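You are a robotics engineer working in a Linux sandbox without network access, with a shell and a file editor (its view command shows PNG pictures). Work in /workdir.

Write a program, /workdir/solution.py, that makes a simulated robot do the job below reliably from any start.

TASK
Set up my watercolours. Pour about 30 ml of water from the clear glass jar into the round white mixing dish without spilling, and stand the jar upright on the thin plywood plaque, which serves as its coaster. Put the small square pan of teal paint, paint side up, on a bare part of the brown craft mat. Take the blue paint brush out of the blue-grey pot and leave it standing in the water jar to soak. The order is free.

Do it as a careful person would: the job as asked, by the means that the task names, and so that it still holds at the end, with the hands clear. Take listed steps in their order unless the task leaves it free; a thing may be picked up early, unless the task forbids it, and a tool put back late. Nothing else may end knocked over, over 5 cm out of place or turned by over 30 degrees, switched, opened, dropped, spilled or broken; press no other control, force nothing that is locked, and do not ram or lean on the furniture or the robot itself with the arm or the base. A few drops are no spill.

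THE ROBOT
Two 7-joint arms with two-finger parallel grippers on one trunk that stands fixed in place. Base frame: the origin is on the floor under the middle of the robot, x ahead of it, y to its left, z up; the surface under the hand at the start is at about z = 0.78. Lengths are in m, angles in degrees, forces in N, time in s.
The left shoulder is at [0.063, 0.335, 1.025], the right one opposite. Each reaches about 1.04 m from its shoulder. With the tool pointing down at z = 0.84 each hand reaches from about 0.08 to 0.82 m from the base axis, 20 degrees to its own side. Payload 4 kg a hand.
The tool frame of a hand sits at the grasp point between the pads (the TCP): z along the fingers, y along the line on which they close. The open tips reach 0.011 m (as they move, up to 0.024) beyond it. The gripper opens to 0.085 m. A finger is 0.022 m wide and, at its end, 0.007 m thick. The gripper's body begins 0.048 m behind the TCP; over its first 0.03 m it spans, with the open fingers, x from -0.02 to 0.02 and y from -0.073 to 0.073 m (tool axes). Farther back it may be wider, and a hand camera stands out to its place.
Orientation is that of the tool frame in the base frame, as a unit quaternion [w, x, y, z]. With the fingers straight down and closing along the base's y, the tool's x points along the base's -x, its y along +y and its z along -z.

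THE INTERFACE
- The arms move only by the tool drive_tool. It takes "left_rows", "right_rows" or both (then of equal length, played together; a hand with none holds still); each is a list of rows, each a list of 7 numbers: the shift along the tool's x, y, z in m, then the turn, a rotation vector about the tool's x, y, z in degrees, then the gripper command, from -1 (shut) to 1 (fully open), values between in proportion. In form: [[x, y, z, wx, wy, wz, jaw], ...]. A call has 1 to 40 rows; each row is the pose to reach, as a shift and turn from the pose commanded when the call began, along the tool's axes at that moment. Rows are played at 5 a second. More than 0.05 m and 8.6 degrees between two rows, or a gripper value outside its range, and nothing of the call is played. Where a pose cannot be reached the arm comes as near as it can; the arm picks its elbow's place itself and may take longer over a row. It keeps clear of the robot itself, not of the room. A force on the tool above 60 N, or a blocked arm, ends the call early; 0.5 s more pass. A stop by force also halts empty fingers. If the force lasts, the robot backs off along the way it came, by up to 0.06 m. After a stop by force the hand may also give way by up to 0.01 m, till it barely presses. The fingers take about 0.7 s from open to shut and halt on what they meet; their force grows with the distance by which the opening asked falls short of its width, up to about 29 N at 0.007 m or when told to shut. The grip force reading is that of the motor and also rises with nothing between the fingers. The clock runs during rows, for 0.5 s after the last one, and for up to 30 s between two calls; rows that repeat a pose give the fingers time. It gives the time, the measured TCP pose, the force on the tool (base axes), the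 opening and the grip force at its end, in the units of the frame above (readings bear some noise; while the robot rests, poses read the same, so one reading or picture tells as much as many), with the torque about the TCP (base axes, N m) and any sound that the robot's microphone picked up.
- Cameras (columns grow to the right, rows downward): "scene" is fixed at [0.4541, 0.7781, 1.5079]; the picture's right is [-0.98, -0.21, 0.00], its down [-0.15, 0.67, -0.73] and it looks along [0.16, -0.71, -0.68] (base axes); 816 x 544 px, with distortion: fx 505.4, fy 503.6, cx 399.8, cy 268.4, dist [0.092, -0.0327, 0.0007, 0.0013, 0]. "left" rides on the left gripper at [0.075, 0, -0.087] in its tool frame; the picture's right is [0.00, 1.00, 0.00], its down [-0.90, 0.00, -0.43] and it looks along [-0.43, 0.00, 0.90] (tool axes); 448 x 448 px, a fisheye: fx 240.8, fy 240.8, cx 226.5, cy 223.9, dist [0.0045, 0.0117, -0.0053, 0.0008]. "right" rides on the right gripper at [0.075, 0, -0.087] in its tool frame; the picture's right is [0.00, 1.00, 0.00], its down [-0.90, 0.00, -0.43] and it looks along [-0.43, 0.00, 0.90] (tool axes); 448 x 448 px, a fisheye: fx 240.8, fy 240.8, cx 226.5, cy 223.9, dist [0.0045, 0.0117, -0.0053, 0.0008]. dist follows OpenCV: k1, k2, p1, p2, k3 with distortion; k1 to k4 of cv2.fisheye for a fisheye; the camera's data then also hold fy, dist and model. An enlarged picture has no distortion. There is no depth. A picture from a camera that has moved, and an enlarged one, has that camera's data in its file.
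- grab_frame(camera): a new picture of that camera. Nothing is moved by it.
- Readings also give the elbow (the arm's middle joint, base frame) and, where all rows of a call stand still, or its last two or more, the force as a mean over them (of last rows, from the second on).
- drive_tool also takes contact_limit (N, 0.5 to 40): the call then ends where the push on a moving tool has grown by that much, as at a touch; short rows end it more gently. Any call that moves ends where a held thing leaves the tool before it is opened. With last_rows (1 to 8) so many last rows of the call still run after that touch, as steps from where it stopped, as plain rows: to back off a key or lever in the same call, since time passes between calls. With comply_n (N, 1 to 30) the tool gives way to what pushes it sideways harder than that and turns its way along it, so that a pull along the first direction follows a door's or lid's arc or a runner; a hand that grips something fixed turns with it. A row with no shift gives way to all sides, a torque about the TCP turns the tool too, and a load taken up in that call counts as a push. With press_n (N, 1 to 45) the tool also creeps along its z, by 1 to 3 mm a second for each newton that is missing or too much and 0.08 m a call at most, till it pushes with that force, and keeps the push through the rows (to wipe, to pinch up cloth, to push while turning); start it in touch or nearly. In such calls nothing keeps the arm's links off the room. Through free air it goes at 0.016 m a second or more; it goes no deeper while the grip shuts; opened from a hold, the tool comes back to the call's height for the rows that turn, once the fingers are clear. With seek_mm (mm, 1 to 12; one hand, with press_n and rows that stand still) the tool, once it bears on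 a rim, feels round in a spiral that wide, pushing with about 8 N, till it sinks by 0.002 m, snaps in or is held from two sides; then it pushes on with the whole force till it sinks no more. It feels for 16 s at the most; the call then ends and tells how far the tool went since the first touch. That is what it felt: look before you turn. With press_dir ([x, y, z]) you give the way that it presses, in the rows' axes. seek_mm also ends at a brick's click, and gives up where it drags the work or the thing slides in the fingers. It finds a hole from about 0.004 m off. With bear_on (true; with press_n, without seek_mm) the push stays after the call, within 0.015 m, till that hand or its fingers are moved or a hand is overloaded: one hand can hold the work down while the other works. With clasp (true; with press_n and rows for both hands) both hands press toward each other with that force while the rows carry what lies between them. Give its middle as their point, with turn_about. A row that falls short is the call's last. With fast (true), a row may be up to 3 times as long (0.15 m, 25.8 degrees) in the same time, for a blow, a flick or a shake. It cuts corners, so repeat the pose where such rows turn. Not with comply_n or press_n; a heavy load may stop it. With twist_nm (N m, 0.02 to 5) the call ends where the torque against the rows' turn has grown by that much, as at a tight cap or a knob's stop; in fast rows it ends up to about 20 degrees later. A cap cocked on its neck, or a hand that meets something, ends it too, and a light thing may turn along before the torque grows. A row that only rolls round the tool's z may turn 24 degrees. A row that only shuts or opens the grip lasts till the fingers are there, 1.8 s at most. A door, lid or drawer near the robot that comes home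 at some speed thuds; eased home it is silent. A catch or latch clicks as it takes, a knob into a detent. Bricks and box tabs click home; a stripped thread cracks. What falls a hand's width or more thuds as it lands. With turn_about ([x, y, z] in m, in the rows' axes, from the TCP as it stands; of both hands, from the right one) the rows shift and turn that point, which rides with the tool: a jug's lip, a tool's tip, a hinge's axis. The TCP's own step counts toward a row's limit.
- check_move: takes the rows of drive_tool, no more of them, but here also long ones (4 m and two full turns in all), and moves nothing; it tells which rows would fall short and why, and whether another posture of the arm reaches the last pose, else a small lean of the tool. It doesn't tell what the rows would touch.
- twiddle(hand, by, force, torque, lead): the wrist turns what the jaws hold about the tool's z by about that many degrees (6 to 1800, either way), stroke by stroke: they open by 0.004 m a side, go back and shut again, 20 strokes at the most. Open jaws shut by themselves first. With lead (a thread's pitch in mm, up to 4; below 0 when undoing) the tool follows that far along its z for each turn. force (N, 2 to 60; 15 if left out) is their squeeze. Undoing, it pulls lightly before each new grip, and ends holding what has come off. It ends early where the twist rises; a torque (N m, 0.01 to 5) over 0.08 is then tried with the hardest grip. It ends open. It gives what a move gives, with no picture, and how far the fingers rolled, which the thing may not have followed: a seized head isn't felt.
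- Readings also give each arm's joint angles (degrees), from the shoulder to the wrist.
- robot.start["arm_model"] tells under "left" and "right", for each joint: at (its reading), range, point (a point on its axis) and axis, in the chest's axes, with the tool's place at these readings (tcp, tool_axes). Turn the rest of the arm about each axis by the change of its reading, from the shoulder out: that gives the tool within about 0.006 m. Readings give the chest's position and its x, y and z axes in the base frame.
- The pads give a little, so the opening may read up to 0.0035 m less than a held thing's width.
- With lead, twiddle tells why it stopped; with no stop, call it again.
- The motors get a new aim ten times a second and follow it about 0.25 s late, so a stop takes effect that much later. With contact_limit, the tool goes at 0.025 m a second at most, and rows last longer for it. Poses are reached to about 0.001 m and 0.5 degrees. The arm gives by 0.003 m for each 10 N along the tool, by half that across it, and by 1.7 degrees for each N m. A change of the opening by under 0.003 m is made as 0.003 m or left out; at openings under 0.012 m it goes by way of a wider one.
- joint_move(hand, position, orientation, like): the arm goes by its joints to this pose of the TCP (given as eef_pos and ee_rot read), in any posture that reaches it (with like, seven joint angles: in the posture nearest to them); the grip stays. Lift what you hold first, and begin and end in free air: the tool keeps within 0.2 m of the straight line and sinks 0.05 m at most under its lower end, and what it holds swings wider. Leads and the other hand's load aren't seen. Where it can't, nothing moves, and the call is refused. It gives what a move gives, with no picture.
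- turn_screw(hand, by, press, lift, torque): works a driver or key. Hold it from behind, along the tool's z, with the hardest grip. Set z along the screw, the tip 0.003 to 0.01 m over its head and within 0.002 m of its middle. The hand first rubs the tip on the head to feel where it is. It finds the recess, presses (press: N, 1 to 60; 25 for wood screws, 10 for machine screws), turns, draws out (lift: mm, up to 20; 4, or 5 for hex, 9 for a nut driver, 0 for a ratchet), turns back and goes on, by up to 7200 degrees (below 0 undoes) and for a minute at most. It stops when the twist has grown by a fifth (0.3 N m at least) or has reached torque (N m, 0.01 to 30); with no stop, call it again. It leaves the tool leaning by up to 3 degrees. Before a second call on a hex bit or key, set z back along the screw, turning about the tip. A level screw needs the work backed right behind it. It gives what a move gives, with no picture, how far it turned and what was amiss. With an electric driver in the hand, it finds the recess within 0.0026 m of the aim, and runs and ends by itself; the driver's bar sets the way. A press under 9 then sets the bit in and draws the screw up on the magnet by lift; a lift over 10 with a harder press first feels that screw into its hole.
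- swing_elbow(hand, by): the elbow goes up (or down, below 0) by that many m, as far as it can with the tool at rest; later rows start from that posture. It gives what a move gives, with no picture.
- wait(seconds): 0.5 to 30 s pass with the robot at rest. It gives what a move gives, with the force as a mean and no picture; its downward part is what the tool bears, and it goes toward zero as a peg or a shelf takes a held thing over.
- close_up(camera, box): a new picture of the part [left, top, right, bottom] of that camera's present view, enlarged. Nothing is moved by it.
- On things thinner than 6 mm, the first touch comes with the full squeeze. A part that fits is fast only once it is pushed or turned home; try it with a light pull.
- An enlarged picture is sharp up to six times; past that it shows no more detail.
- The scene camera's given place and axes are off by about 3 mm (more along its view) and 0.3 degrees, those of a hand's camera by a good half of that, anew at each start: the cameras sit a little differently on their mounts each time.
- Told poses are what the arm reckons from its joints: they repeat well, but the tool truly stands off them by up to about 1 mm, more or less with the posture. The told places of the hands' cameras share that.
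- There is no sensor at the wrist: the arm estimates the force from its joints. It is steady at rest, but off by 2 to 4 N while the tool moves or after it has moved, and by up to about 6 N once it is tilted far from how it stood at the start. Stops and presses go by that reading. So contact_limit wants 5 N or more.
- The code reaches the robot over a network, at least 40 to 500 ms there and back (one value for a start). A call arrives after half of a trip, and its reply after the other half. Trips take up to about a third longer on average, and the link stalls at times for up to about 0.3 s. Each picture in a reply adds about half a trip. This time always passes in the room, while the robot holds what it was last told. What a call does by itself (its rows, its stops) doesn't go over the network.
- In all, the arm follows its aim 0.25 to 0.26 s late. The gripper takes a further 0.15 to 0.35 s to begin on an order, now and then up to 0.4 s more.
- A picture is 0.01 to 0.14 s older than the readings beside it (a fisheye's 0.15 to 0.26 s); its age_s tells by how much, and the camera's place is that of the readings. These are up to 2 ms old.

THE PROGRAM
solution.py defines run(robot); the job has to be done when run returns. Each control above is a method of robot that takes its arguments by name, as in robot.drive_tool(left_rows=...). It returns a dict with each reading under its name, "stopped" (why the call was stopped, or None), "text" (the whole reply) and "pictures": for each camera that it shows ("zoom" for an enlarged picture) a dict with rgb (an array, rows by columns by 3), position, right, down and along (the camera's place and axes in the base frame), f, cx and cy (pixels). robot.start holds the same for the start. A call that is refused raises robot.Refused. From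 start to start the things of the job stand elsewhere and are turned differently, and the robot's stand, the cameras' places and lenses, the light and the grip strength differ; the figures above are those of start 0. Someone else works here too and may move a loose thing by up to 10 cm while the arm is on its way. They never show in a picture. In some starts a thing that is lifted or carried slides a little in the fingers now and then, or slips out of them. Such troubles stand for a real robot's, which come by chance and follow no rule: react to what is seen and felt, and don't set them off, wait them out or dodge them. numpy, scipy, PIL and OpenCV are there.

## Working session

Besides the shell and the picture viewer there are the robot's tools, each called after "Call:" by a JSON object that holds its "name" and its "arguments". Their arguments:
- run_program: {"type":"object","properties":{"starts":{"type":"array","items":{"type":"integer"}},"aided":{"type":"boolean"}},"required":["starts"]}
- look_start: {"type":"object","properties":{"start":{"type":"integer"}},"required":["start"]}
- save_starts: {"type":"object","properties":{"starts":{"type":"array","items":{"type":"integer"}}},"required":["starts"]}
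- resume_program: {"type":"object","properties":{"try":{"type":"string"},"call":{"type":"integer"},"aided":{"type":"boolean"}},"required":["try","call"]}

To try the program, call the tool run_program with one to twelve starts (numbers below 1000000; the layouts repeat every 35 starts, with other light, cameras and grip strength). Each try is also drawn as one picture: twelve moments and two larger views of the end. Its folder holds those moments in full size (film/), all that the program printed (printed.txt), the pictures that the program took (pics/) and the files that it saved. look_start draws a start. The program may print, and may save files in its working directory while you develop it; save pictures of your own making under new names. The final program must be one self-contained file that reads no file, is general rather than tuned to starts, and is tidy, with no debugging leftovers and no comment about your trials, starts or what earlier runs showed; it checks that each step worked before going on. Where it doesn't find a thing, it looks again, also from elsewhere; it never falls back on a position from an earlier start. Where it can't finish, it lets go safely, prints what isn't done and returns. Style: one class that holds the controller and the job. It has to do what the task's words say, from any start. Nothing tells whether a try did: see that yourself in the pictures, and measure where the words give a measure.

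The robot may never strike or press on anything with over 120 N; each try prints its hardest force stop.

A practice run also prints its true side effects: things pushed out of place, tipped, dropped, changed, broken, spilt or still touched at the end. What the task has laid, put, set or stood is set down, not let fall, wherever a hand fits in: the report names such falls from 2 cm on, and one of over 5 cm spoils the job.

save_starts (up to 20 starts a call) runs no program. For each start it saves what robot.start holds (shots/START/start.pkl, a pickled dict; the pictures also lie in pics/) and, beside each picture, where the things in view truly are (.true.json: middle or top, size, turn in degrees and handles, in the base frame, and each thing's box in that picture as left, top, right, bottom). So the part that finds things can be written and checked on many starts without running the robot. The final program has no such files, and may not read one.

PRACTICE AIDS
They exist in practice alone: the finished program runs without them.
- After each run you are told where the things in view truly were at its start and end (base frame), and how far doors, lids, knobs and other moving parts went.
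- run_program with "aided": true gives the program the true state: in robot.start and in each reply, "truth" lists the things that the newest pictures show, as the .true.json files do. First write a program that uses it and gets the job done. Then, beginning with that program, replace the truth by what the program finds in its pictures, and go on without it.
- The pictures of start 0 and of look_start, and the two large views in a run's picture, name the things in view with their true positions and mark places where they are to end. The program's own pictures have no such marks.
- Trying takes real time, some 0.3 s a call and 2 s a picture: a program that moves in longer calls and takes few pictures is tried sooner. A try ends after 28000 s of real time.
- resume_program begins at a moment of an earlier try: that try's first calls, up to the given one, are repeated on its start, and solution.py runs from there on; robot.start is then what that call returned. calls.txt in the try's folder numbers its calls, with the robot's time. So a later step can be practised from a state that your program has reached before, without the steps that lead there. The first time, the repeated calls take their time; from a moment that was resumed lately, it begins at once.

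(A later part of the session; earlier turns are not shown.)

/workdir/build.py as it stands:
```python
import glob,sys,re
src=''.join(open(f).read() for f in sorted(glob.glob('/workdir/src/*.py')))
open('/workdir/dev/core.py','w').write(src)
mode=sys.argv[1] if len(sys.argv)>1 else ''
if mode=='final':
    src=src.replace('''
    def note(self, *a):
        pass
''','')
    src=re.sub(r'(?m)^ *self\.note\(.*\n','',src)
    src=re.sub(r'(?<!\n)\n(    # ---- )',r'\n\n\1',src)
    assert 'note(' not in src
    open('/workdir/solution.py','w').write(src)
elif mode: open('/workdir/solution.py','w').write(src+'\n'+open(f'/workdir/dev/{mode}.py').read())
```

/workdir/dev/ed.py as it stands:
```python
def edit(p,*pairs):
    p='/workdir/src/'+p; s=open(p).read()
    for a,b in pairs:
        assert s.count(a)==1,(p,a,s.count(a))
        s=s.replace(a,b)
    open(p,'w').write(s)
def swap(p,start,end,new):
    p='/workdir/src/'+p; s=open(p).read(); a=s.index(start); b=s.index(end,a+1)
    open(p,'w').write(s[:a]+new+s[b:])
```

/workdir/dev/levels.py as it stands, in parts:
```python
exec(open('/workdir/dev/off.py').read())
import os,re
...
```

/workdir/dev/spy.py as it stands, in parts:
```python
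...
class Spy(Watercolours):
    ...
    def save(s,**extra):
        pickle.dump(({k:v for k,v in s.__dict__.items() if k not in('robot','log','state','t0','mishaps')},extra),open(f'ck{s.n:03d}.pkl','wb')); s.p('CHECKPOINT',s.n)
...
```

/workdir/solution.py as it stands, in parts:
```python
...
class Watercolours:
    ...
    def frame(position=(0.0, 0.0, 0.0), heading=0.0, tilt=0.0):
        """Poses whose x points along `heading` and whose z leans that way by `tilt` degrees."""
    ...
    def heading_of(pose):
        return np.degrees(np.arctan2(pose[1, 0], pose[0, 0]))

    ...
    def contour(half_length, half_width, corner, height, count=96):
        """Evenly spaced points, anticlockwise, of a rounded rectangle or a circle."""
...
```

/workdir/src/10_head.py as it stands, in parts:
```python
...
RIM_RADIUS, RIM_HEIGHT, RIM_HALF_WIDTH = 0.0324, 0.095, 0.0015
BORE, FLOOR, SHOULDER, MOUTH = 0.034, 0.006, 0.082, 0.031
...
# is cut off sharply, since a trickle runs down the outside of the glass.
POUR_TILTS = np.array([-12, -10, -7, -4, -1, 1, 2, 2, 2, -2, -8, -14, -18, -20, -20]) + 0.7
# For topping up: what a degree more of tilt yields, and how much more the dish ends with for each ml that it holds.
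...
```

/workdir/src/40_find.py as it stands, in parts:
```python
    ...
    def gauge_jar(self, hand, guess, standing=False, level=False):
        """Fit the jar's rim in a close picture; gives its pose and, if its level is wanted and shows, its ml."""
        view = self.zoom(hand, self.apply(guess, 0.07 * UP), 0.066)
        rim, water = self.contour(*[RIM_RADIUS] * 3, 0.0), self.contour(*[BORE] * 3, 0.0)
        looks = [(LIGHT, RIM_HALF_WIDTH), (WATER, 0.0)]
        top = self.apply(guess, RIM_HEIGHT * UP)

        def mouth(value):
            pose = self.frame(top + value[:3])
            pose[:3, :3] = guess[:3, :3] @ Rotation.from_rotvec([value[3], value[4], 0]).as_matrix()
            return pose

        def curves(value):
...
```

```bash
cd /workdir && cat > /tmp/e.py <<'E'
import sys; sys.path.insert(0,'/workdir/dev')
from ed import edit
edit('40_find.py',("""        \"\"\"Fit the jar's rim in a close picture; gives its pose and, if its level is wanted and shows, its ml.\"\"\"
""","""        \"\"\"Fit the jar's rim in a close picture; gives its pose and, if its level is wanted and shows, its ml.

        The near part of the water's edge lies behind the rim and is left out.\"\"\"
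"""),("""        rim, water = self.contour(*[RIM_RADIUS] * 3, 0.0), self.contour(*[BORE] * 3, 0.0)
""","""        rim = self.contour(*[RIM_RADIUS] * 3, 0.0)
        water = BORE * self.frame(heading=self.heading_of(guess) + np.linspace(-145, 145, len(rim)))[:, :3, 0]
"""))
edit('10_head.py',("-20, -20]) + 0.7","-20, -20]) + 0.8"))
E
python3 /tmp/e.py && python3 build.py final && cp solution.py /tmp/final_035.py && awk 'length>120{print FILENAME": "FNR}' solution.py; ./py dev/levels.py 034_start1055 034_start1056 034_start1061 | tr '\n' ' '
```

```text
034_start1055   50:140.4 tilt0.5 rel-0.8 dz72   58:141.2 tilt0.3 rel-0.1 dz93   87:139.4 tilt0.8 rel-0.6 dz72   95:137.9 tilt1.1 rel-1.0 dz71   103:111.7 tilt0.4 rel-0.4 dz71   117:110.7 tilt1.2 rel-1.2 dz72 034_start1056   49:139.0 tilt0.4 rel-0.7 dz69   57:138.0 tilt0.9 rel-0.5 dz69   65:107.1 tilt0.3 rel0.0 dz69   79:the jar doesn't show clearly 034_start1061   54:140.2 tilt0.2 rel-0.5 dz66   66:139.7 tilt0.1 rel-0.1 dz66   74:117.7 tilt2.4 rel-2.8 dz67   107:117.9 tilt0.1 rel-0.1 dz66   115:117.7 tilt0.2 rel-0.1 dz66   123:109.6 tilt0.2 rel-0.1 dz66   138:109.4 tilt0.1 rel-0.3 dz66 
```

Call:
{"name": "run_program", "arguments": {"starts": [1063,1064,1065,1066,1067,1068,1069,1070,1071,1072,1073,1074], "aided": false}}

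```text
start 1063: the program ran to its end; ended at 249 s after 125 calls; force stops 0; side effects: none; picture: runs/035_start1063/film.png
truly, at the start (base frame, m): water jar middle [0.544, -0.061, 0.827], turned 105.0 degrees; mixing dish middle [0.404, 0.196, 0.793], turned 60.0 degrees; front plaque face top [0.489, -0.463, 0.784], turned 71.0 degrees; paint pan middle [0.529, 0.333, 0.787], turned -65.0 degrees; craft mat top [0.8, 0.23, 0.78], turned -90.0 degrees; paint brush middle [0.693, -0.234, 0.88], turned -90.0 degrees; water jar top [0.544, -0.061, 0.786], turned 105.0 degrees; ink bottle cap middle [0.668, -0.029, 0.829], turned -140.0 degrees; brush pot middle [0.693, -0.208, 0.832], turned -90.0 degrees; ink bottle middle [0.668, -0.029, 0.806], turned -140.0 degrees; plywood plaque middle [0.489, -0.463, 0.782], turned 68.0 degrees
truly, at the end (base frame, m): water jar middle [0.492, -0.455, 0.831], turned 110.0 degrees; mixing dish middle [0.404, 0.196, 0.793], turned 60.0 degrees; front plaque face top [0.489, -0.463, 0.784], turned 71.0 degrees; paint pan middle [0.678, 0.395, 0.788], turned -90.0 degrees; craft mat top [0.8, 0.23, 0.78], turned -90.0 degrees; paint brush middle [0.482, -0.475, 0.878], turned -141.0 degrees; water jar top [0.492, -0.455, 0.79], turned 110.0 degrees; brush pot middle [0.693, -0.208, 0.832], turned -90.0 degrees; ink bottle cap middle [0.668, -0.029, 0.829], turned -140.0 degrees
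truly, parts that move: screw handle turns from 0 (shut) to 360 (open) degrees: 0 at the start, 0 to 0 on the way, 0 at the end; embossing folder turns from 0 (shut) to 97 (open) degrees: -0 at the start, -0 to -0 on the way, -0 at the end; press carriage slides from 0 (shut) to 265 (open) mm: -0 at the start, -0 to -0 on the way, -0 at the end; press platen slides from 0 (shut) to 41 (open) mm: 0 at the start, 0 to 0 on the way, 0 at the end
Done; 27 ml went into the dish.

start 1064: the program ran to its end; ended at 273 s after 127 calls; force stops 0; side effects: none; picture: runs/035_start1064/film.png
truly, at the start (base frame, m): water jar middle [0.463, -0.142, 0.827], turned 24.0 degrees; mixing dish middle [0.593, 0.134, 0.793], turned -12.0 degrees; front plaque face top [0.601, -0.191, 0.784], turned 153.0 degrees; paint pan middle [0.516, 0.397, 0.787], turned -173.0 degrees; craft mat top [0.85, 0.23, 0.78], turned -90.0 degrees; paint brush middle [0.743, -0.233, 0.88], turned -90.0 degrees; water jar top [0.463, -0.142, 0.786], turned 24.0 degrees; ink bottle cap middle [0.718, -0.028, 0.829], turned -140.0 degrees; ink bottle middle [0.718, -0.028, 0.806], turned -140.0 degrees; plywood plaque middle [0.601, -0.191, 0.782], turned 150.0 degrees
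truly, at the end (base frame, m): water jar middle [0.6, -0.189, 0.831], turned 44.0 degrees; mixing dish middle [0.593, 0.134, 0.793], turned -12.0 degrees; front plaque face top [0.601, -0.191, 0.784], turned 153.0 degrees; paint pan middle [0.728, 0.397, 0.788], turned 180.0 degrees; craft mat top [0.85, 0.23, 0.78], turned -90.0 degrees; paint brush middle [0.591, -0.21, 0.878], turned -127.0 degrees; water jar top [0.6, -0.189, 0.79], turned 44.0 degrees; plywood plaque middle [0.601, -0.191, 0.782], turned 150.0 degrees
truly, parts that move: embossing folder turns from 0 (shut) to 97 (open) degrees: -0 at the start, -0 to -0 on the way, -0 at the end; press carriage slides from 0 (shut) to 265 (open) mm: -0 at the start, -0 to -0 on the way, -0 at the end; press crank turns from 0 (shut) to 360 (open) degrees: -0 at the start, -0 to -0 on the way, -0 at the end; press platen slides from 0 (shut) to 41 (open) mm: 0 at the start, 0 to 0 on the way, 0 at the end; screw handle turns from 0 (shut) to 360 (open) degrees: 0 at the start, 0 to 0 on the way, 0 at the end
Done; 30 ml went into the dish.

start 1065: the program ran to its end; ended at 257 s after 126 calls; force stops 0; side effects: none; picture: runs/035_start1065/film.png
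truly, at the start (base frame, m): water jar middle [0.428, -0.133, 0.827], turned -151.0 degrees; mixing dish middle [0.537, 0.174, 0.793], turned -85.0 degrees; front plaque face top [0.484, -0.391, 0.784], turned -175.0 degrees; paint pan middle [0.383, 0.283, 0.787], turned -121.0 degrees; craft mat top [0.8, 0.28, 0.78], turned -90.0 degrees; paint brush middle [0.693, -0.183, 0.88], turned -90.0 degrees; water jar top [0.428, -0.133, 0.786], turned -151.0 degrees; plywood plaque middle [0.484, -0.391, 0.782], turned -178.0 degrees; ink bottle cap middle [0.668, 0.022, 0.829], turned -140.0 degrees; brush pot middle [0.693, -0.158, 0.832], turned -90.0 degrees; ink bottle middle [0.668, 0.022, 0.806], turned -140.0 degrees
truly, at the end (base frame, m): water jar middle [0.488, -0.385, 0.831], turned -131.0 degrees; mixing dish middle [0.537, 0.174, 0.793], turned -85.0 degrees; front plaque face top [0.484, -0.391, 0.784], turned -175.0 degrees; paint pan middle [0.687, 0.452, 0.788], turned -90.0 degrees; craft mat top [0.8, 0.28, 0.78], turned -90.0 degrees; paint brush middle [0.482, -0.407, 0.878], turned -144.0 degrees; water jar top [0.488, -0.385, 0.79], turned -131.0 degrees; plywood plaque middle [0.484, -0.391, 0.782], turned -178.0 degrees; brush pot middle [0.693, -0.158, 0.832], turned -90.0 degrees; ink bottle cap middle [0.668, 0.022, 0.829], turned -140.0 degrees
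truly, parts that move: screw handle turns from 0 (shut) to 360 (open) degrees: 0 at the start, 0 to 0 on the way, 0 at the end; embossing folder turns from 0 (shut) to 97 (open) degrees: -0 at the start, -0 to -0 on the way, -0 at the end; press carriage slides from 0 (shut) to 265 (open) mm: -0 at the start, -0 to -0 on the way, -0 at the end; press platen slides from 0 (shut) to 41 (open) mm: 0 at the start, 0 to 0 on the way, 0 at the end
Done; 30 ml went into the dish.

start 1066: the program ran to its end; ended at 242 s after 126 calls; force stops 0; side effects: none; picture: runs/035_start1066/film.png
truly, at the start (base frame, m): water jar middle [0.447, -0.033, 0.827], turned -4.0 degrees; mixing dish middle [0.411, 0.191, 0.793], turned 89.0 degrees; front plaque face top [0.348, -0.15, 0.784], turned -13.0 degrees; paint pan middle [0.515, 0.327, 0.787], turned -175.0 degrees; craft mat top [0.75, 0.33, 0.78], turned -90.0 degrees; paint brush middle [0.643, -0.133, 0.88], turned -90.0 degrees; water jar top [0.447, -0.033, 0.786], turned -4.0 degrees; plywood plaque middle [0.348, -0.15, 0.782], turned -16.0 degrees; brush pot middle [0.643, -0.108, 0.832], turned -90.0 degrees; ink bottle cap middle [0.618, 0.072, 0.829], turned -140.0 degrees; ink bottle middle [0.618, 0.072, 0.806], turned -140.0 degrees; marker middle [0.713, 0.079, 0.787], turned -73.0 degrees; screw handle middle [0.755, -0.406, 1.001], turned to 0.0 degrees (shut 0.0, open 360.0)
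truly, at the end (base frame, m): water jar middle [0.349, -0.149, 0.831], turned -20.0 degrees; mixing dish middle [0.411, 0.191, 0.793], turned 88.0 degrees; front plaque face top [0.348, -0.15, 0.784], turned -13.0 degrees; paint pan middle [0.665, 0.499, 0.788], turned 180.0 degrees; craft mat top [0.75, 0.33, 0.78], turned -90.0 degrees; paint brush middle [0.354, -0.171, 0.878], turned -107.0 degrees; water jar top [0.349, -0.149, 0.79], turned -20.0 degrees; plywood plaque middle [0.348, -0.15, 0.782], turned -16.0 degrees; ink bottle cap middle [0.618, 0.072, 0.829], turned -140.0 degrees; brush pot middle [0.643, -0.108, 0.832], turned -90.0 degrees; screw handle middle [0.755, -0.406, 1.001], turned to 0.0 degrees (shut 0.0, open 360.0); ink bottle middle [0.618, 0.072, 0.806], turned -140.0 degrees
truly, parts that move: screw handle turns from 0 (shut) to 360 (open) degrees: 0 at the start, 0 to 0 on the way, 0 at the end; embossing folder turns from 0 (shut) to 97 (open) degrees: -0 at the start, -0 to -0 on the way, -0 at the end; press carriage slides from 0 (shut) to 265 (open) mm: -0 at the start, -0 to -0 on the way, -0 at the end; press platen slides from 0 (shut) to 41 (open) mm: 0 at the start, 0 to 0 on the way, 0 at the end
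Done; 28 ml went into the dish.

start 1067: the program ran to its end; ended at 253 s after 131 calls; force stops 0; side effects: none; picture: runs/035_start1067/film.png
truly, at the start (base frame, m): water jar middle [0.378, -0.182, 0.827], turned -176.0 degrees; mixing dish middle [0.478, 0.024, 0.793], turned 58.0 degrees; front plaque face top [0.571, -0.149, 0.784], turned 49.0 degrees; paint pan middle [0.458, 0.36, 0.787], turned -155.0 degrees; craft mat top [0.8, 0.33, 0.78], turned -90.0 degrees; paint brush middle [0.693, -0.134, 0.88], turned -90.0 degrees; water jar top [0.378, -0.182, 0.786], turned -176.0 degrees; plywood plaque middle [0.571, -0.149, 0.782], turned 46.0 degrees; brush pot middle [0.693, -0.108, 0.832], turned -90.0 degrees; screw handle middle [0.805, -0.406, 1.001], turned to 0.0 degrees (shut 0.0, open 360.0); ink bottle cap middle [0.668, 0.071, 0.829], turned -140.0 degrees; ink bottle middle [0.668, 0.071, 0.806], turned -140.0 degrees; press platen middle [0.805, -0.39, 0.859], slid to 0.0 (shut 0.0, open 0.041); marker middle [0.763, 0.079, 0.787], turned -73.0 degrees
truly, at the end (base frame, m): water jar middle [0.574, -0.152, 0.831], turned -146.0 degrees; mixing dish middle [0.478, 0.024, 0.793], turned 58.0 degrees; front plaque face top [0.571, -0.149, 0.784], turned 49.0 degrees; paint pan middle [0.678, 0.492, 0.788], turned -180.0 degrees; craft mat top [0.8, 0.33, 0.78], turned -90.0 degrees; paint brush middle [0.562, -0.172, 0.878], turned -113.0 degrees; water jar top [0.574, -0.152, 0.79], turned -146.0 degrees; plywood plaque middle [0.571, -0.149, 0.782], turned 46.0 degrees; ink bottle cap middle [0.668, 0.071, 0.829], turned -140.0 degrees; brush pot middle [0.693, -0.108, 0.832], turned -90.0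 degrees
truly, parts that move: screw handle turns from 0 (shut) to 360 (open) degrees: 0 at the start, 0 to 0 on the way, 0 at the end; press platen slides from 0 (shut) to 41 (open) mm: 0 at the start, 0 to 0 on the way, 0 at the end; embossing folder turns from 0 (shut) to 97 (open) degrees: -0 at the start, -0 to -0 on the way, -0 at the end; press carriage slides from 0 (shut) to 265 (open) mm: -0 at the start, -0 to -0 on the way, -0 at the end
Done; 29 ml went into the dish.

start 1068: the program ran to its end; ended at 250 s after 127 calls; force stops 0; side effects: none; picture: runs/035_start1068/film.png
truly, at the start (base frame, m): water jar middle [0.387, 0.056, 0.827], turned -149.0 degrees; mixing dish middle [0.369, 0.378, 0.793], turned -101.0 degrees; front plaque face top [0.433, -0.324, 0.784], turned 63.0 degrees; paint pan middle [0.517, 0.503, 0.787], turned 172.0 degrees; craft mat top [0.75, 0.33, 0.78], turned -90.0 degrees; paint brush middle [0.643, -0.134, 0.88], turned -90.0 degrees; water jar top [0.387, 0.056, 0.786], turned -149.0 degrees; brush pot middle [0.643, -0.108, 0.832], turned -90.0 degrees; ink bottle cap middle [0.618, 0.071, 0.829], turned -140.0 degrees; ink bottle middle [0.618, 0.071, 0.806], turned -140.0 degrees; plywood plaque middle [0.433, -0.324, 0.782], turned 60.0 degrees; marker middle [0.713, 0.079, 0.787], turned -73.0 degrees; white journal card middle [0.731, 0.359, 0.781], its own corners [[0.632, 0.433, 0.781], [0.626, 0.294, 0.781], [0.829, 0.285, 0.781], [0.835, 0.424, 0.781]], 100% lying open; marker cap middle [0.77, 0.097, 0.787], turned -73.0 degrees; screw handle middle [0.755, -0.406, 1.001], turned to 0.0 degrees (shut 0.0, open 360.0)
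truly, at the end (base frame, m): water jar middle [0.435, -0.318, 0.831], turned -114.0 degrees; mixing dish middle [0.369, 0.378, 0.793], turned -101.0 degrees; front plaque face top [0.433, -0.325, 0.784], turned 63.0 degrees; paint pan middle [0.662, 0.494, 0.788], turned -180.0 degrees; craft mat top [0.75, 0.33, 0.78], turned -90.0 degrees; paint brush middle [0.429, -0.34, 0.878], turned -130.0 degrees; water jar top [0.435, -0.318, 0.79], turned -114.0 degrees; plywood plaque middle [0.433, -0.325, 0.782], turned 60.0 degrees; ink bottle cap middle [0.618, 0.071, 0.829], turned -140.0 degrees; brush pot middle [0.643, -0.108, 0.832], turned -90.0 degrees; screw handle middle [0.755, -0.406, 1.001], turned to 0.0 degrees (shut 0.0, open 360.0); ink bottle middle [0.618, 0.071, 0.806], turned -140.0 degrees
truly, parts that move: screw handle turns from 0 (shut) to 360 (open) degrees: 0 at the start, 0 to 0 on the way, 0 at the end; embossing folder turns from 0 (shut) to 97 (open) degrees: -0 at the start, -0 to -0 on the way, -0 at the end; press carriage slides from 0 (shut) to 265 (open) mm: -0 at the start, -0 to -0 on the way, -0 at the end; press platen slides from 0 (shut) to 41 (open) mm: 0 at the start, 0 to 0 on the way, 0 at the end
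Done; 29 ml went into the dish.

start 1069: the program ran to its end; ended at 238 s after 126 calls; force stops 0; side effects: none; picture: runs/035_start1069/film.png
truly, at the start (base frame, m): water jar middle [0.427, -0.176, 0.827], turned 78.0 degrees; mixing dish middle [0.451, 0.123, 0.793], turned -172.0 degrees; front plaque face top [0.444, -0.314, 0.784], turned 106.0 degrees; paint pan middle [0.408, 0.393, 0.787], turned -53.0 degrees; craft mat top [0.8, 0.28, 0.78], turned -90.0 degrees; paint brush middle [0.693, -0.184, 0.88], turned -90.0 degrees; water jar top [0.427, -0.176, 0.786], turned 78.0 degrees; ink bottle cap middle [0.668, 0.021, 0.829], turned -140.0 degrees; plywood plaque middle [0.444, -0.314, 0.782], turned 103.0 degrees; ink bottle middle [0.668, 0.021, 0.806], turned -140.0 degrees; brush pot middle [0.693, -0.158, 0.832], turned -90.0 degrees; marker middle [0.763, 0.029, 0.787], turned -73.0 degrees
truly, at the end (base frame, m): water jar middle [0.445, -0.317, 0.831], turned 82.0 degrees; mixing dish middle [0.451, 0.123, 0.793], turned -172.0 degrees; front plaque face top [0.444, -0.314, 0.784], turned 106.0 degrees; paint pan middle [0.679, 0.444, 0.788], turned -90.0 degrees; craft mat top [0.8, 0.28, 0.78], turned -90.0 degrees; paint brush middle [0.437, -0.338, 0.878], turned -141.0 degrees; water jar top [0.445, -0.317, 0.79], turned 82.0 degrees; plywood plaque middle [0.444, -0.314, 0.782], turned 103.0 degrees; brush pot middle [0.693, -0.158, 0.832], turned -90.0 degrees; ink bottle cap middle [0.668, 0.021, 0.829], turned -140.0 degrees
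truly, parts that move: screw handle turns from 0 (shut) to 360 (open) degrees: 0 at the start, 0 to 0 on the way, 0 at the end; embossing folder turns from 0 (shut) to 97 (open) degrees: -0 at the start, -0 to -0 on the way, -0 at the end; press carriage slides from 0 (shut) to 265 (open) mm: -0 at the start, -0 to -0 on the way, -0 at the end; press platen slides from 0 (shut) to 41 (open) mm: 0 at the start, 0 to 0 on the way, 0 at the end
Done; 28 ml went into the dish.

start 1070: the program ran to its end; ended at 258 s after 127 calls; force stops 0; side effects: none; picture: runs/035_start1070/film.png
truly, at the start (base frame, m): water jar middle [0.338, 0.194, 0.827], turned 1.0 degrees; mixing dish middle [0.346, 0.023, 0.793], turned 94.0 degrees; front plaque face top [0.35, -0.096, 0.784], turned 62.0 degrees; paint pan middle [0.302, 0.32, 0.787], turned -78.0 degrees; craft mat top [0.75, 0.33, 0.78], turned -90.0 degrees; paint brush middle [0.643, -0.133, 0.88], turned -90.0 degrees; water jar top [0.338, 0.194, 0.786], turned 1.0 degrees; plywood plaque middle [0.35, -0.096, 0.782], turned 59.0 degrees; brush pot middle [0.643, -0.108, 0.832], turned -90.0 degrees; ink bottle cap middle [0.618, 0.072, 0.829], turned -140.0 degrees; ink bottle middle [0.618, 0.072, 0.806], turned -140.0 degrees; white journal card middle [0.731, 0.359, 0.781], its own corners [[0.632, 0.433, 0.781], [0.626, 0.294, 0.781], [0.829, 0.285, 0.781], [0.835, 0.425, 0.781]], 100% lying open; marker middle [0.713, 0.079, 0.787], turned -73.0 degrees; dictionary page middle [0.757, 0.252, 0.781], its own corners [[0.647, 0.315, 0.781], [0.668, 0.161, 0.783], [0.867, 0.19, 0.783], [0.847, 0.342, 0.781]], 100% lying open; cream card panel middle [0.771, 0.19, 0.781],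 its own corners [[0.674, 0.202, 0.781], [0.725, 0.103, 0.781], [0.869, 0.178, 0.781], [0.818, 0.276, 0.781]], 100% lying open; screw handle middle [0.755, -0.406, 1.001], turned to 0.0 degrees (shut 0.0, open 360.0)
truly, at the end (base frame, m): water jar middle [0.352, -0.092, 0.831], turned 8.0 degrees; mixing dish middle [0.346, 0.023, 0.793], turned 94.0 degrees; front plaque face top [0.35, -0.097, 0.784], turned 62.0 degrees; paint pan middle [0.664, 0.499, 0.788], turned -90.0 degrees; craft mat top [0.75, 0.33, 0.78], turned -90.0 degrees; paint brush middle [0.355, -0.115, 0.878], turned -112.0 degrees; water jar top [0.352, -0.092, 0.79], turned 8.0 degrees; plywood plaque middle [0.35, -0.097, 0.782], turned 59.0 degrees; ink bottle cap middle [0.618, 0.072, 0.829], turned -140.0 degrees; brush pot middle [0.643, -0.108, 0.832], turned -90.0 degrees; screw handle middle [0.755, -0.406, 1.001], turned to 0.0 degrees (shut 0.0, open 360.0); ink bottle middle [0.618, 0.072, 0.806], turned -140.0 degrees
truly, parts that move: screw handle turns from 0 (shut) to 360 (open) degrees: 0 at the start, 0 to 0 on the way, 0 at the end; embossing folder turns from 0 (shut) to 97 (open) degrees: -0 at the start, -0 to -0 on the way, -0 at the end; press carriage slides from 0 (shut) to 265 (open) mm: -0 at the start, -0 to -0 on the way, -0 at the end; press platen slides from 0 (shut) to 41 (open) mm: 0 at the start, 0 to 0 on the way, 0 at the end
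Done; 27 ml went into the dish.

start 1071: the program ran to its end; ended at 267 s after 125 calls; force stops 0; side effects: none; picture: runs/035_start1071/film.png
truly, at the start (base frame, m): water jar middle [0.421, -0.112, 0.827], turned -164.0 degrees; mixing dish middle [0.34, 0.304, 0.793], turned 133.0 degrees; front plaque face top [0.511, -0.229, 0.784], turned -176.0 degrees; paint pan middle [0.306, 0.105, 0.787], turned 76.0 degrees; craft mat top [0.75, 0.33, 0.78], turned -90.0 degrees; paint brush middle [0.643, -0.134, 0.88], turned -90.0 degrees; water jar top [0.421, -0.112, 0.786], turned -164.0 degrees; ink bottle cap middle [0.618, 0.071, 0.829], turned -140.0 degrees; ink bottle middle [0.618, 0.071, 0.806], turned -140.0 degrees; plywood plaque middle [0.511, -0.229, 0.782], turned -179.0 degrees; brush pot middle [0.643, -0.108, 0.832], turned -90.0 degrees; marker middle [0.713, 0.079, 0.787], turned -73.0 degrees; screw handle middle [0.755, -0.406, 1.001], turned to 0.0 degrees (shut 0.0, open 360.0)
truly, at the end (base frame, m): water jar middle [0.512, -0.225, 0.831], turned -150.0 degrees; mixing dish middle [0.34, 0.304, 0.793], turned 133.0 degrees; front plaque face top [0.511, -0.229, 0.784], turned -176.0 degrees; paint pan middle [0.662, 0.492, 0.788], turned 90.0 degrees; craft mat top [0.75, 0.33, 0.78], turned -90.0 degrees; paint brush middle [0.499, -0.245, 0.878], turned -134.0 degrees; water jar top [0.512, -0.225, 0.79], turned -150.0 degrees; plywood plaque middle [0.511, -0.229, 0.782], turned -179.0 degrees; ink bottle cap middle [0.618, 0.071, 0.829], turned -140.0 degrees; brush pot middle [0.643, -0.108, 0.832], turned -90.0 degrees; screw handle middle [0.755, -0.406, 1.001], turned to 0.0 degrees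 (shut 0.0, open 360.0); ink bottle middle [0.618, 0.071, 0.806], turned -140.0 degrees
truly, parts that move: screw handle turns from 0 (shut) to 360 (open) degrees: 0 at the start, 0 to 0 on the way, 0 at the end; embossing folder turns from 0 (shut) to 97 (open) degrees: -0 at the start, -0 to -0 on the way, -0 at the end; press carriage slides from 0 (shut) to 265 (open) mm: -0 at the start, -0 to -0 on the way, -0 at the end; press platen slides from 0 (shut) to 41 (open) mm: 0 at the start, 0 to 0 on the way, 0 at the end
Done; 29 ml went into the dish.

start 1072: the program ran to its end; ended at 276 s after 131 calls; force stops 0; side effects: none; picture: runs/035_start1072/film.png
truly, at the start (base frame, m): water jar middle [0.495, -0.018, 0.827], turned -111.0 degrees; mixing dish middle [0.39, 0.271, 0.793], turned -17.0 degrees; front plaque face top [0.531, -0.188, 0.784], turned -126.0 degrees; paint pan middle [0.401, 0.378, 0.787], turned 171.0 degrees; craft mat top [0.8, 0.28, 0.78], turned -90.0 degrees; paint brush middle [0.693, -0.184, 0.88], turned -90.0 degrees; water jar top [0.495, -0.018, 0.786], turned -111.0 degrees; plywood plaque middle [0.531, -0.188, 0.782], turned -129.0 degrees; ink bottle cap middle [0.668, 0.021, 0.829], turned -140.0 degrees; brush pot middle [0.693, -0.158, 0.832], turned -90.0 degrees; ink bottle middle [0.668, 0.021, 0.806], turned -140.0 degrees; marker middle [0.763, 0.029, 0.787], turned -73.0 degrees
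truly, at the end (base frame, m): water jar middle [0.531, -0.188, 0.831], turned -99.0 degrees; mixing dish middle [0.39, 0.271, 0.793], turned -17.0 degrees; front plaque face top [0.53, -0.188, 0.784], turned -126.0 degrees; paint pan middle [0.678, 0.443, 0.788], turned 90.0 degrees; craft mat top [0.8, 0.28, 0.78], turned -90.0 degrees; paint brush middle [0.516, -0.205, 0.878], turned -133.0 degrees; water jar top [0.531, -0.188, 0.79], turned -99.0 degrees; plywood plaque middle [0.53, -0.188, 0.782], turned -129.0 degrees; brush pot middle [0.693, -0.158, 0.832], turned -90.0 degrees; ink bottle cap middle [0.668, 0.021, 0.829], turned -140.0 degrees
truly, parts that move: screw handle turns from 0 (shut) to 360 (open) degrees: 0 at the start, 0 to 0 on the way, 0 at the end; embossing folder turns from 0 (shut) to 97 (open) degrees: -0 at the start, -0 to -0 on the way, -0 at the end; press carriage slides from 0 (shut) to 265 (open) mm: -0 at the start, -0 to -0 on the way, -0 at the end; press platen slides from 0 (shut) to 41 (open) mm: 0 at the start, 0 to 0 on the way, 0 at the end
Done; 28 ml went into the dish.

start 1073: the program ran to its end; ended at 370 s after 206 calls; force stops 0; side effects: none; picture: runs/035_start1073/film.png
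truly, at the start (base frame, m): water jar middle [0.548, 0.061, 0.827], turned -62.0 degrees; mixing dish middle [0.497, 0.323, 0.793], turned 115.0 degrees; front plaque face top [0.435, -0.178, 0.784], turned -86.0 degrees; paint pan middle [0.39, 0.363, 0.787], turned -19.0 degrees; craft mat top [0.8, 0.28, 0.78], turned -90.0 degrees; paint brush middle [0.693, -0.184, 0.88], turned -90.0 degrees; water jar top [0.548, 0.061, 0.786], turned -62.0 degrees; plywood plaque middle [0.435, -0.178, 0.782], turned -89.0 degrees; ink bottle cap middle [0.668, 0.021, 0.829], turned -140.0 degrees; brush pot middle [0.693, -0.158, 0.832], turned -90.0 degrees; ink bottle middle [0.668, 0.021, 0.806], turned -140.0 degrees; white journal card middle [0.781, 0.309, 0.781], its own corners [[0.682, 0.383, 0.781], [0.676, 0.244, 0.781], [0.879, 0.235, 0.781], [0.885, 0.374, 0.781]], 100% lying open; dictionary page middle [0.807, 0.202, 0.781], its own corners [[0.697, 0.265, 0.781], [0.718, 0.111, 0.783], [0.917, 0.14, 0.783], [0.897, 0.292, 0.781]], 100% lying open
truly, at the end (base frame, m): water jar middle [0.438, -0.178, 0.831], turned -106.0 degrees; mixing dish middle [0.497, 0.323, 0.793], turned 115.0 degrees; front plaque face top [0.435, -0.178, 0.784], turned -86.0 degrees; paint pan middle [0.685, 0.445, 0.788], turned 0.0 degrees; craft mat top [0.8, 0.28, 0.78], turned -90.0 degrees; paint brush middle [0.441, -0.201, 0.878], turned -123.0 degrees; water jar top [0.438, -0.178, 0.79], turned -106.0 degrees; plywood plaque middle [0.435, -0.178, 0.782], turned -89.0 degrees; brush pot middle [0.693, -0.158, 0.832], turned -90.0 degrees; ink bottle cap middle [0.668, 0.021, 0.829], turned -140.0 degrees
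truly, parts that move: screw handle turns from 0 (shut) to 360 (open) degrees: 0 at the start, 0 to 0 on the way, 0 at the end; embossing folder turns from 0 (shut) to 97 (open) degrees: -0 at the start, -0 to -0 on the way, -0 at the end; press carriage slides from 0 (shut) to 265 (open) mm: -0 at the start, -0 to -0 on the way, -0 at the end; press platen slides from 0 (shut) to 41 (open) mm: 0 at the start, 0 to 0 on the way, 0 at the end
Trouble: the left hand was stopped: stopped in row 5 (left hand): the held thing left the tool; the commanded pose is now the measured one.
Trouble: the pan is not in the fingers.
Trouble: the jar has slid too far in the fingers to pour from.
Done; 30 ml went into the dish.

start 1074: the program ran to its end; ended at 285 s after 135 calls; force stops 0; side effects: none; picture: runs/035_start1074/film.png
truly, at the start (base frame, m): water jar middle [0.327, -0.123, 0.827], turned -105.0 degrees; mixing dish middle [0.436, 0.207, 0.793], turned -113.0 degrees; front plaque face top [0.36, -0.413, 0.784], turned -42.0 degrees; paint pan middle [0.364, 0.357, 0.787], turned 72.0 degrees; craft mat top [0.75, 0.28, 0.78], turned -90.0 degrees; paint brush middle [0.643, -0.184, 0.88], turned -90.0 degrees; water jar top [0.327, -0.123, 0.786], turned -105.0 degrees; brush pot middle [0.643, -0.158, 0.832], turned -90.0 degrees; ink bottle cap middle [0.618, 0.021, 0.829], turned -140.0 degrees; screw handle middle [0.755, -0.456, 1.001], turned to 0.0 degrees (shut 0.0, open 360.0); plywood plaque middle [0.36, -0.413, 0.782], turned -45.0 degrees; ink bottle middle [0.618, 0.021, 0.806], turned -140.0 degrees; press platen middle [0.755, -0.44, 0.859], slid to 0.0 (shut 0.0, open 0.041); marker middle [0.713, 0.029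, 0.787], turned -73.0 degrees
truly, at the end (base frame, m): water jar middle [0.361, -0.415, 0.831], turned -85.0 degrees; mixing dish middle [0.436, 0.207, 0.793], turned -113.0 degrees; front plaque face top [0.36, -0.413, 0.784], turned -42.0 degrees; paint pan middle [0.702, 0.443, 0.788], turned 90.0 degrees; craft mat top [0.75, 0.28, 0.78], turned -90.0 degrees; paint brush middle [0.347, -0.433, 0.878], turned -152.0 degrees; water jar top [0.361, -0.415, 0.79], turned -85.0 degrees; brush pot middle [0.643, -0.158, 0.832], turned -90.0 degrees; ink bottle cap middle [0.618, 0.021, 0.829], turned -140.0 degrees; plywood plaque middle [0.36, -0.413, 0.782], turned -45.0 degrees; ink bottle middle [0.618, 0.021, 0.806], turned -140.0 degrees; screw handle middle [0.755, -0.456, 1.001], turned to 0.0 degrees (shut 0.0, open 360.0)
truly, parts that move: screw handle turns from 0 (shut) to 360 (open) degrees: 0 at the start, 0 to 0 on the way, 0 at the end; press platen slides from 0 (shut) to 41 (open) mm: 0 at the start, 0 to 0 on the way, 0 at the end; embossing folder turns from 0 (shut) to 97 (open) degrees: -0 at the start, -0 to -0 on the way, -0 at the end; press carriage slides from 0 (shut) to 265 (open) mm: -0 at the start, -0 to -0 on the way, -0 at the end
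Done; 28 ml went into the dish.
```

```bash
cd /workdir && cmp solution.py /tmp/final_035.py && echo same && cmp solution.py runs/035_start1073/solution.py && echo same2 && wc -l solution.py && ls runs/035_start1073 && for d in runs/035_start*; do echo "== $d"; tail -n 6 $d/printed.txt; done
```

```text
same
same2
1174 solution.py
calls.txt
film
film.png
pics
printed.txt
solution.py
== runs/035_start1063
Done; 27 ml went into the dish.
== runs/035_start1064
Done; 30 ml went into the dish.
== runs/035_start1065
Done; 30 ml went into the dish.
== runs/035_start1066
Done; 28 ml went into the dish.
== runs/035_start1067
Done; 29 ml went into the dish.
== runs/035_start1068
Done; 29 ml went into the dish.
== runs/035_start1069
Done; 28 ml went into the dish.
== runs/035_start1070
Done; 27 ml went into the dish.
== runs/035_start1071
Done; 29 ml went into the dish.
== runs/035_start1072
Done; 28 ml went into the dish.
== runs/035_start1073
Trouble: the left hand was stopped: stopped in row 5 (left hand): the held thing left the tool; the commanded pose is now the measured one.
Trouble: the pan is not in the fingers.
Trouble: the jar has slid too far in the fingers to pour from.
Done; 30 ml went into the dish.
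== runs/035_start1074
Done; 28 ml went into the dish.
```

View /workdir/runs/035_start1073/film.png

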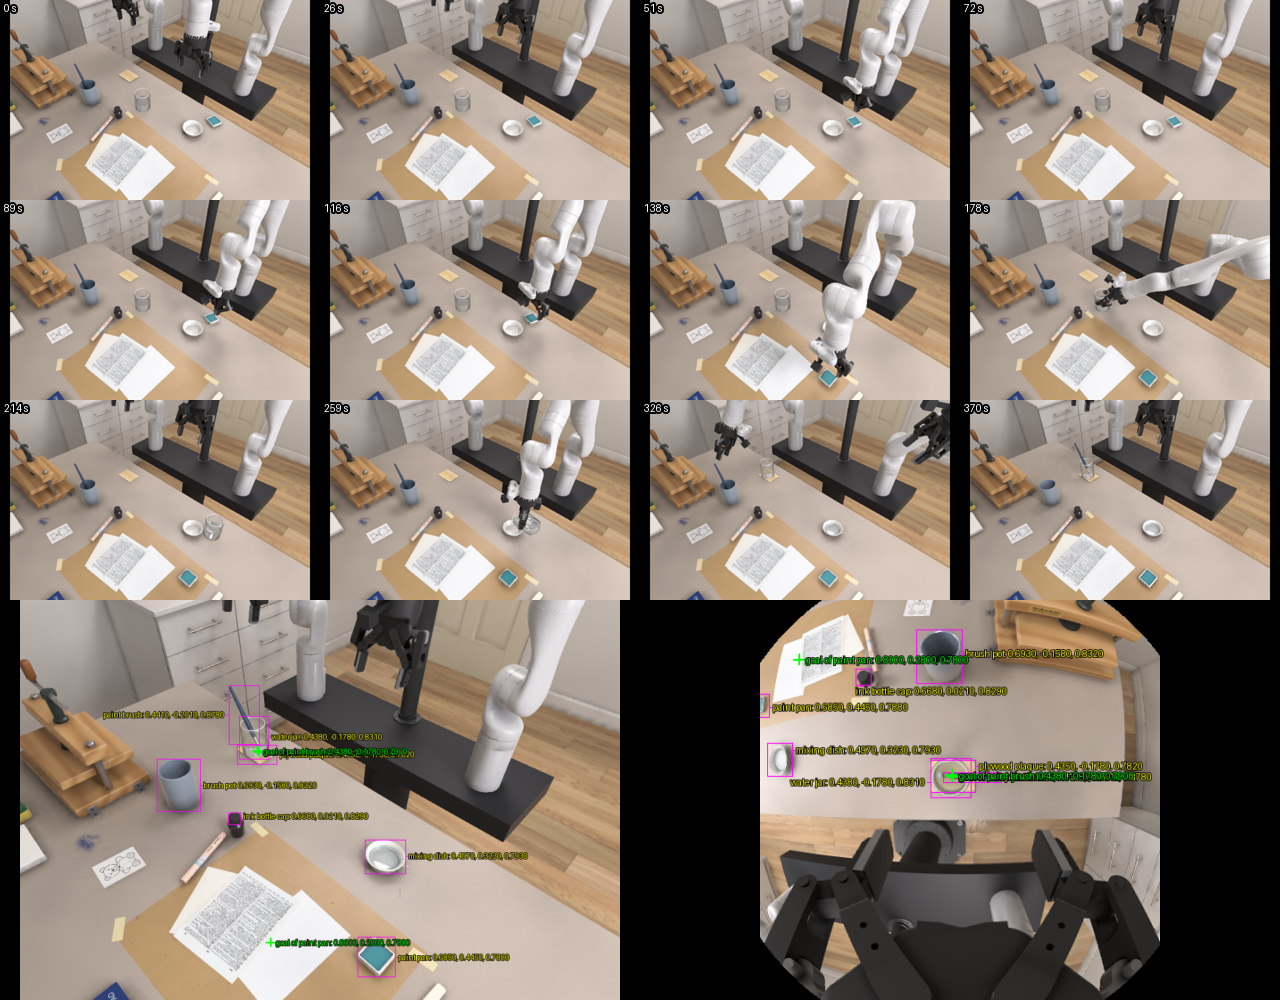

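```bash
cd /workdir && cat > /tmp/ends.py <<'E'
from PIL import Image, ImageDraw
import glob
ds=sorted(glob.glob('runs/035_start*'))
for part in range(2):
    W,H=816,544
    im=Image.new('RGB',(W*2,H*3))
    for i,d in enumerate(ds[part*6:part*6+6]):
        f=sorted(glob.glob(d+'/film/*'))
        f=[x for x in f if x.endswith(('.png','.jpg'))]
        if i==0 and part==0: print(f)
        a=Image.open(d+'/film.png').convert('RGB').crop((20,600,620,1000)).resize((W,H),Image.LANCZOS)
        ImageDraw.Draw(a).text((5,5),d[-4:],fill=(255,0,0))
        im.paste(a,((i%2)*W,(i//2)*H))
    im.save(f'/tmp/ends{part}.png')
E
python3 /tmp/ends.py
```

```text
['runs/035_start1063/film/00_0s.png', 'runs/035_start1063/film/01_26s.png', 'runs/035_start1063/film/02_41s.png', 'runs/035_start1063/film/03_58s.png', 'runs/035_start1063/film/04_73s.png', 'runs/035_start1063/film/05_94s.png', 'runs/035_start1063/film/06_105s.png', 'runs/035_start1063/film/07_135s.png', 'runs/035_start1063/film/08_161s.png', 'runs/035_start1063/film/09_192s.png', 'runs/035_start1063/film/10_213s.png', 'runs/035_start1063/film/11_249s.png']
```

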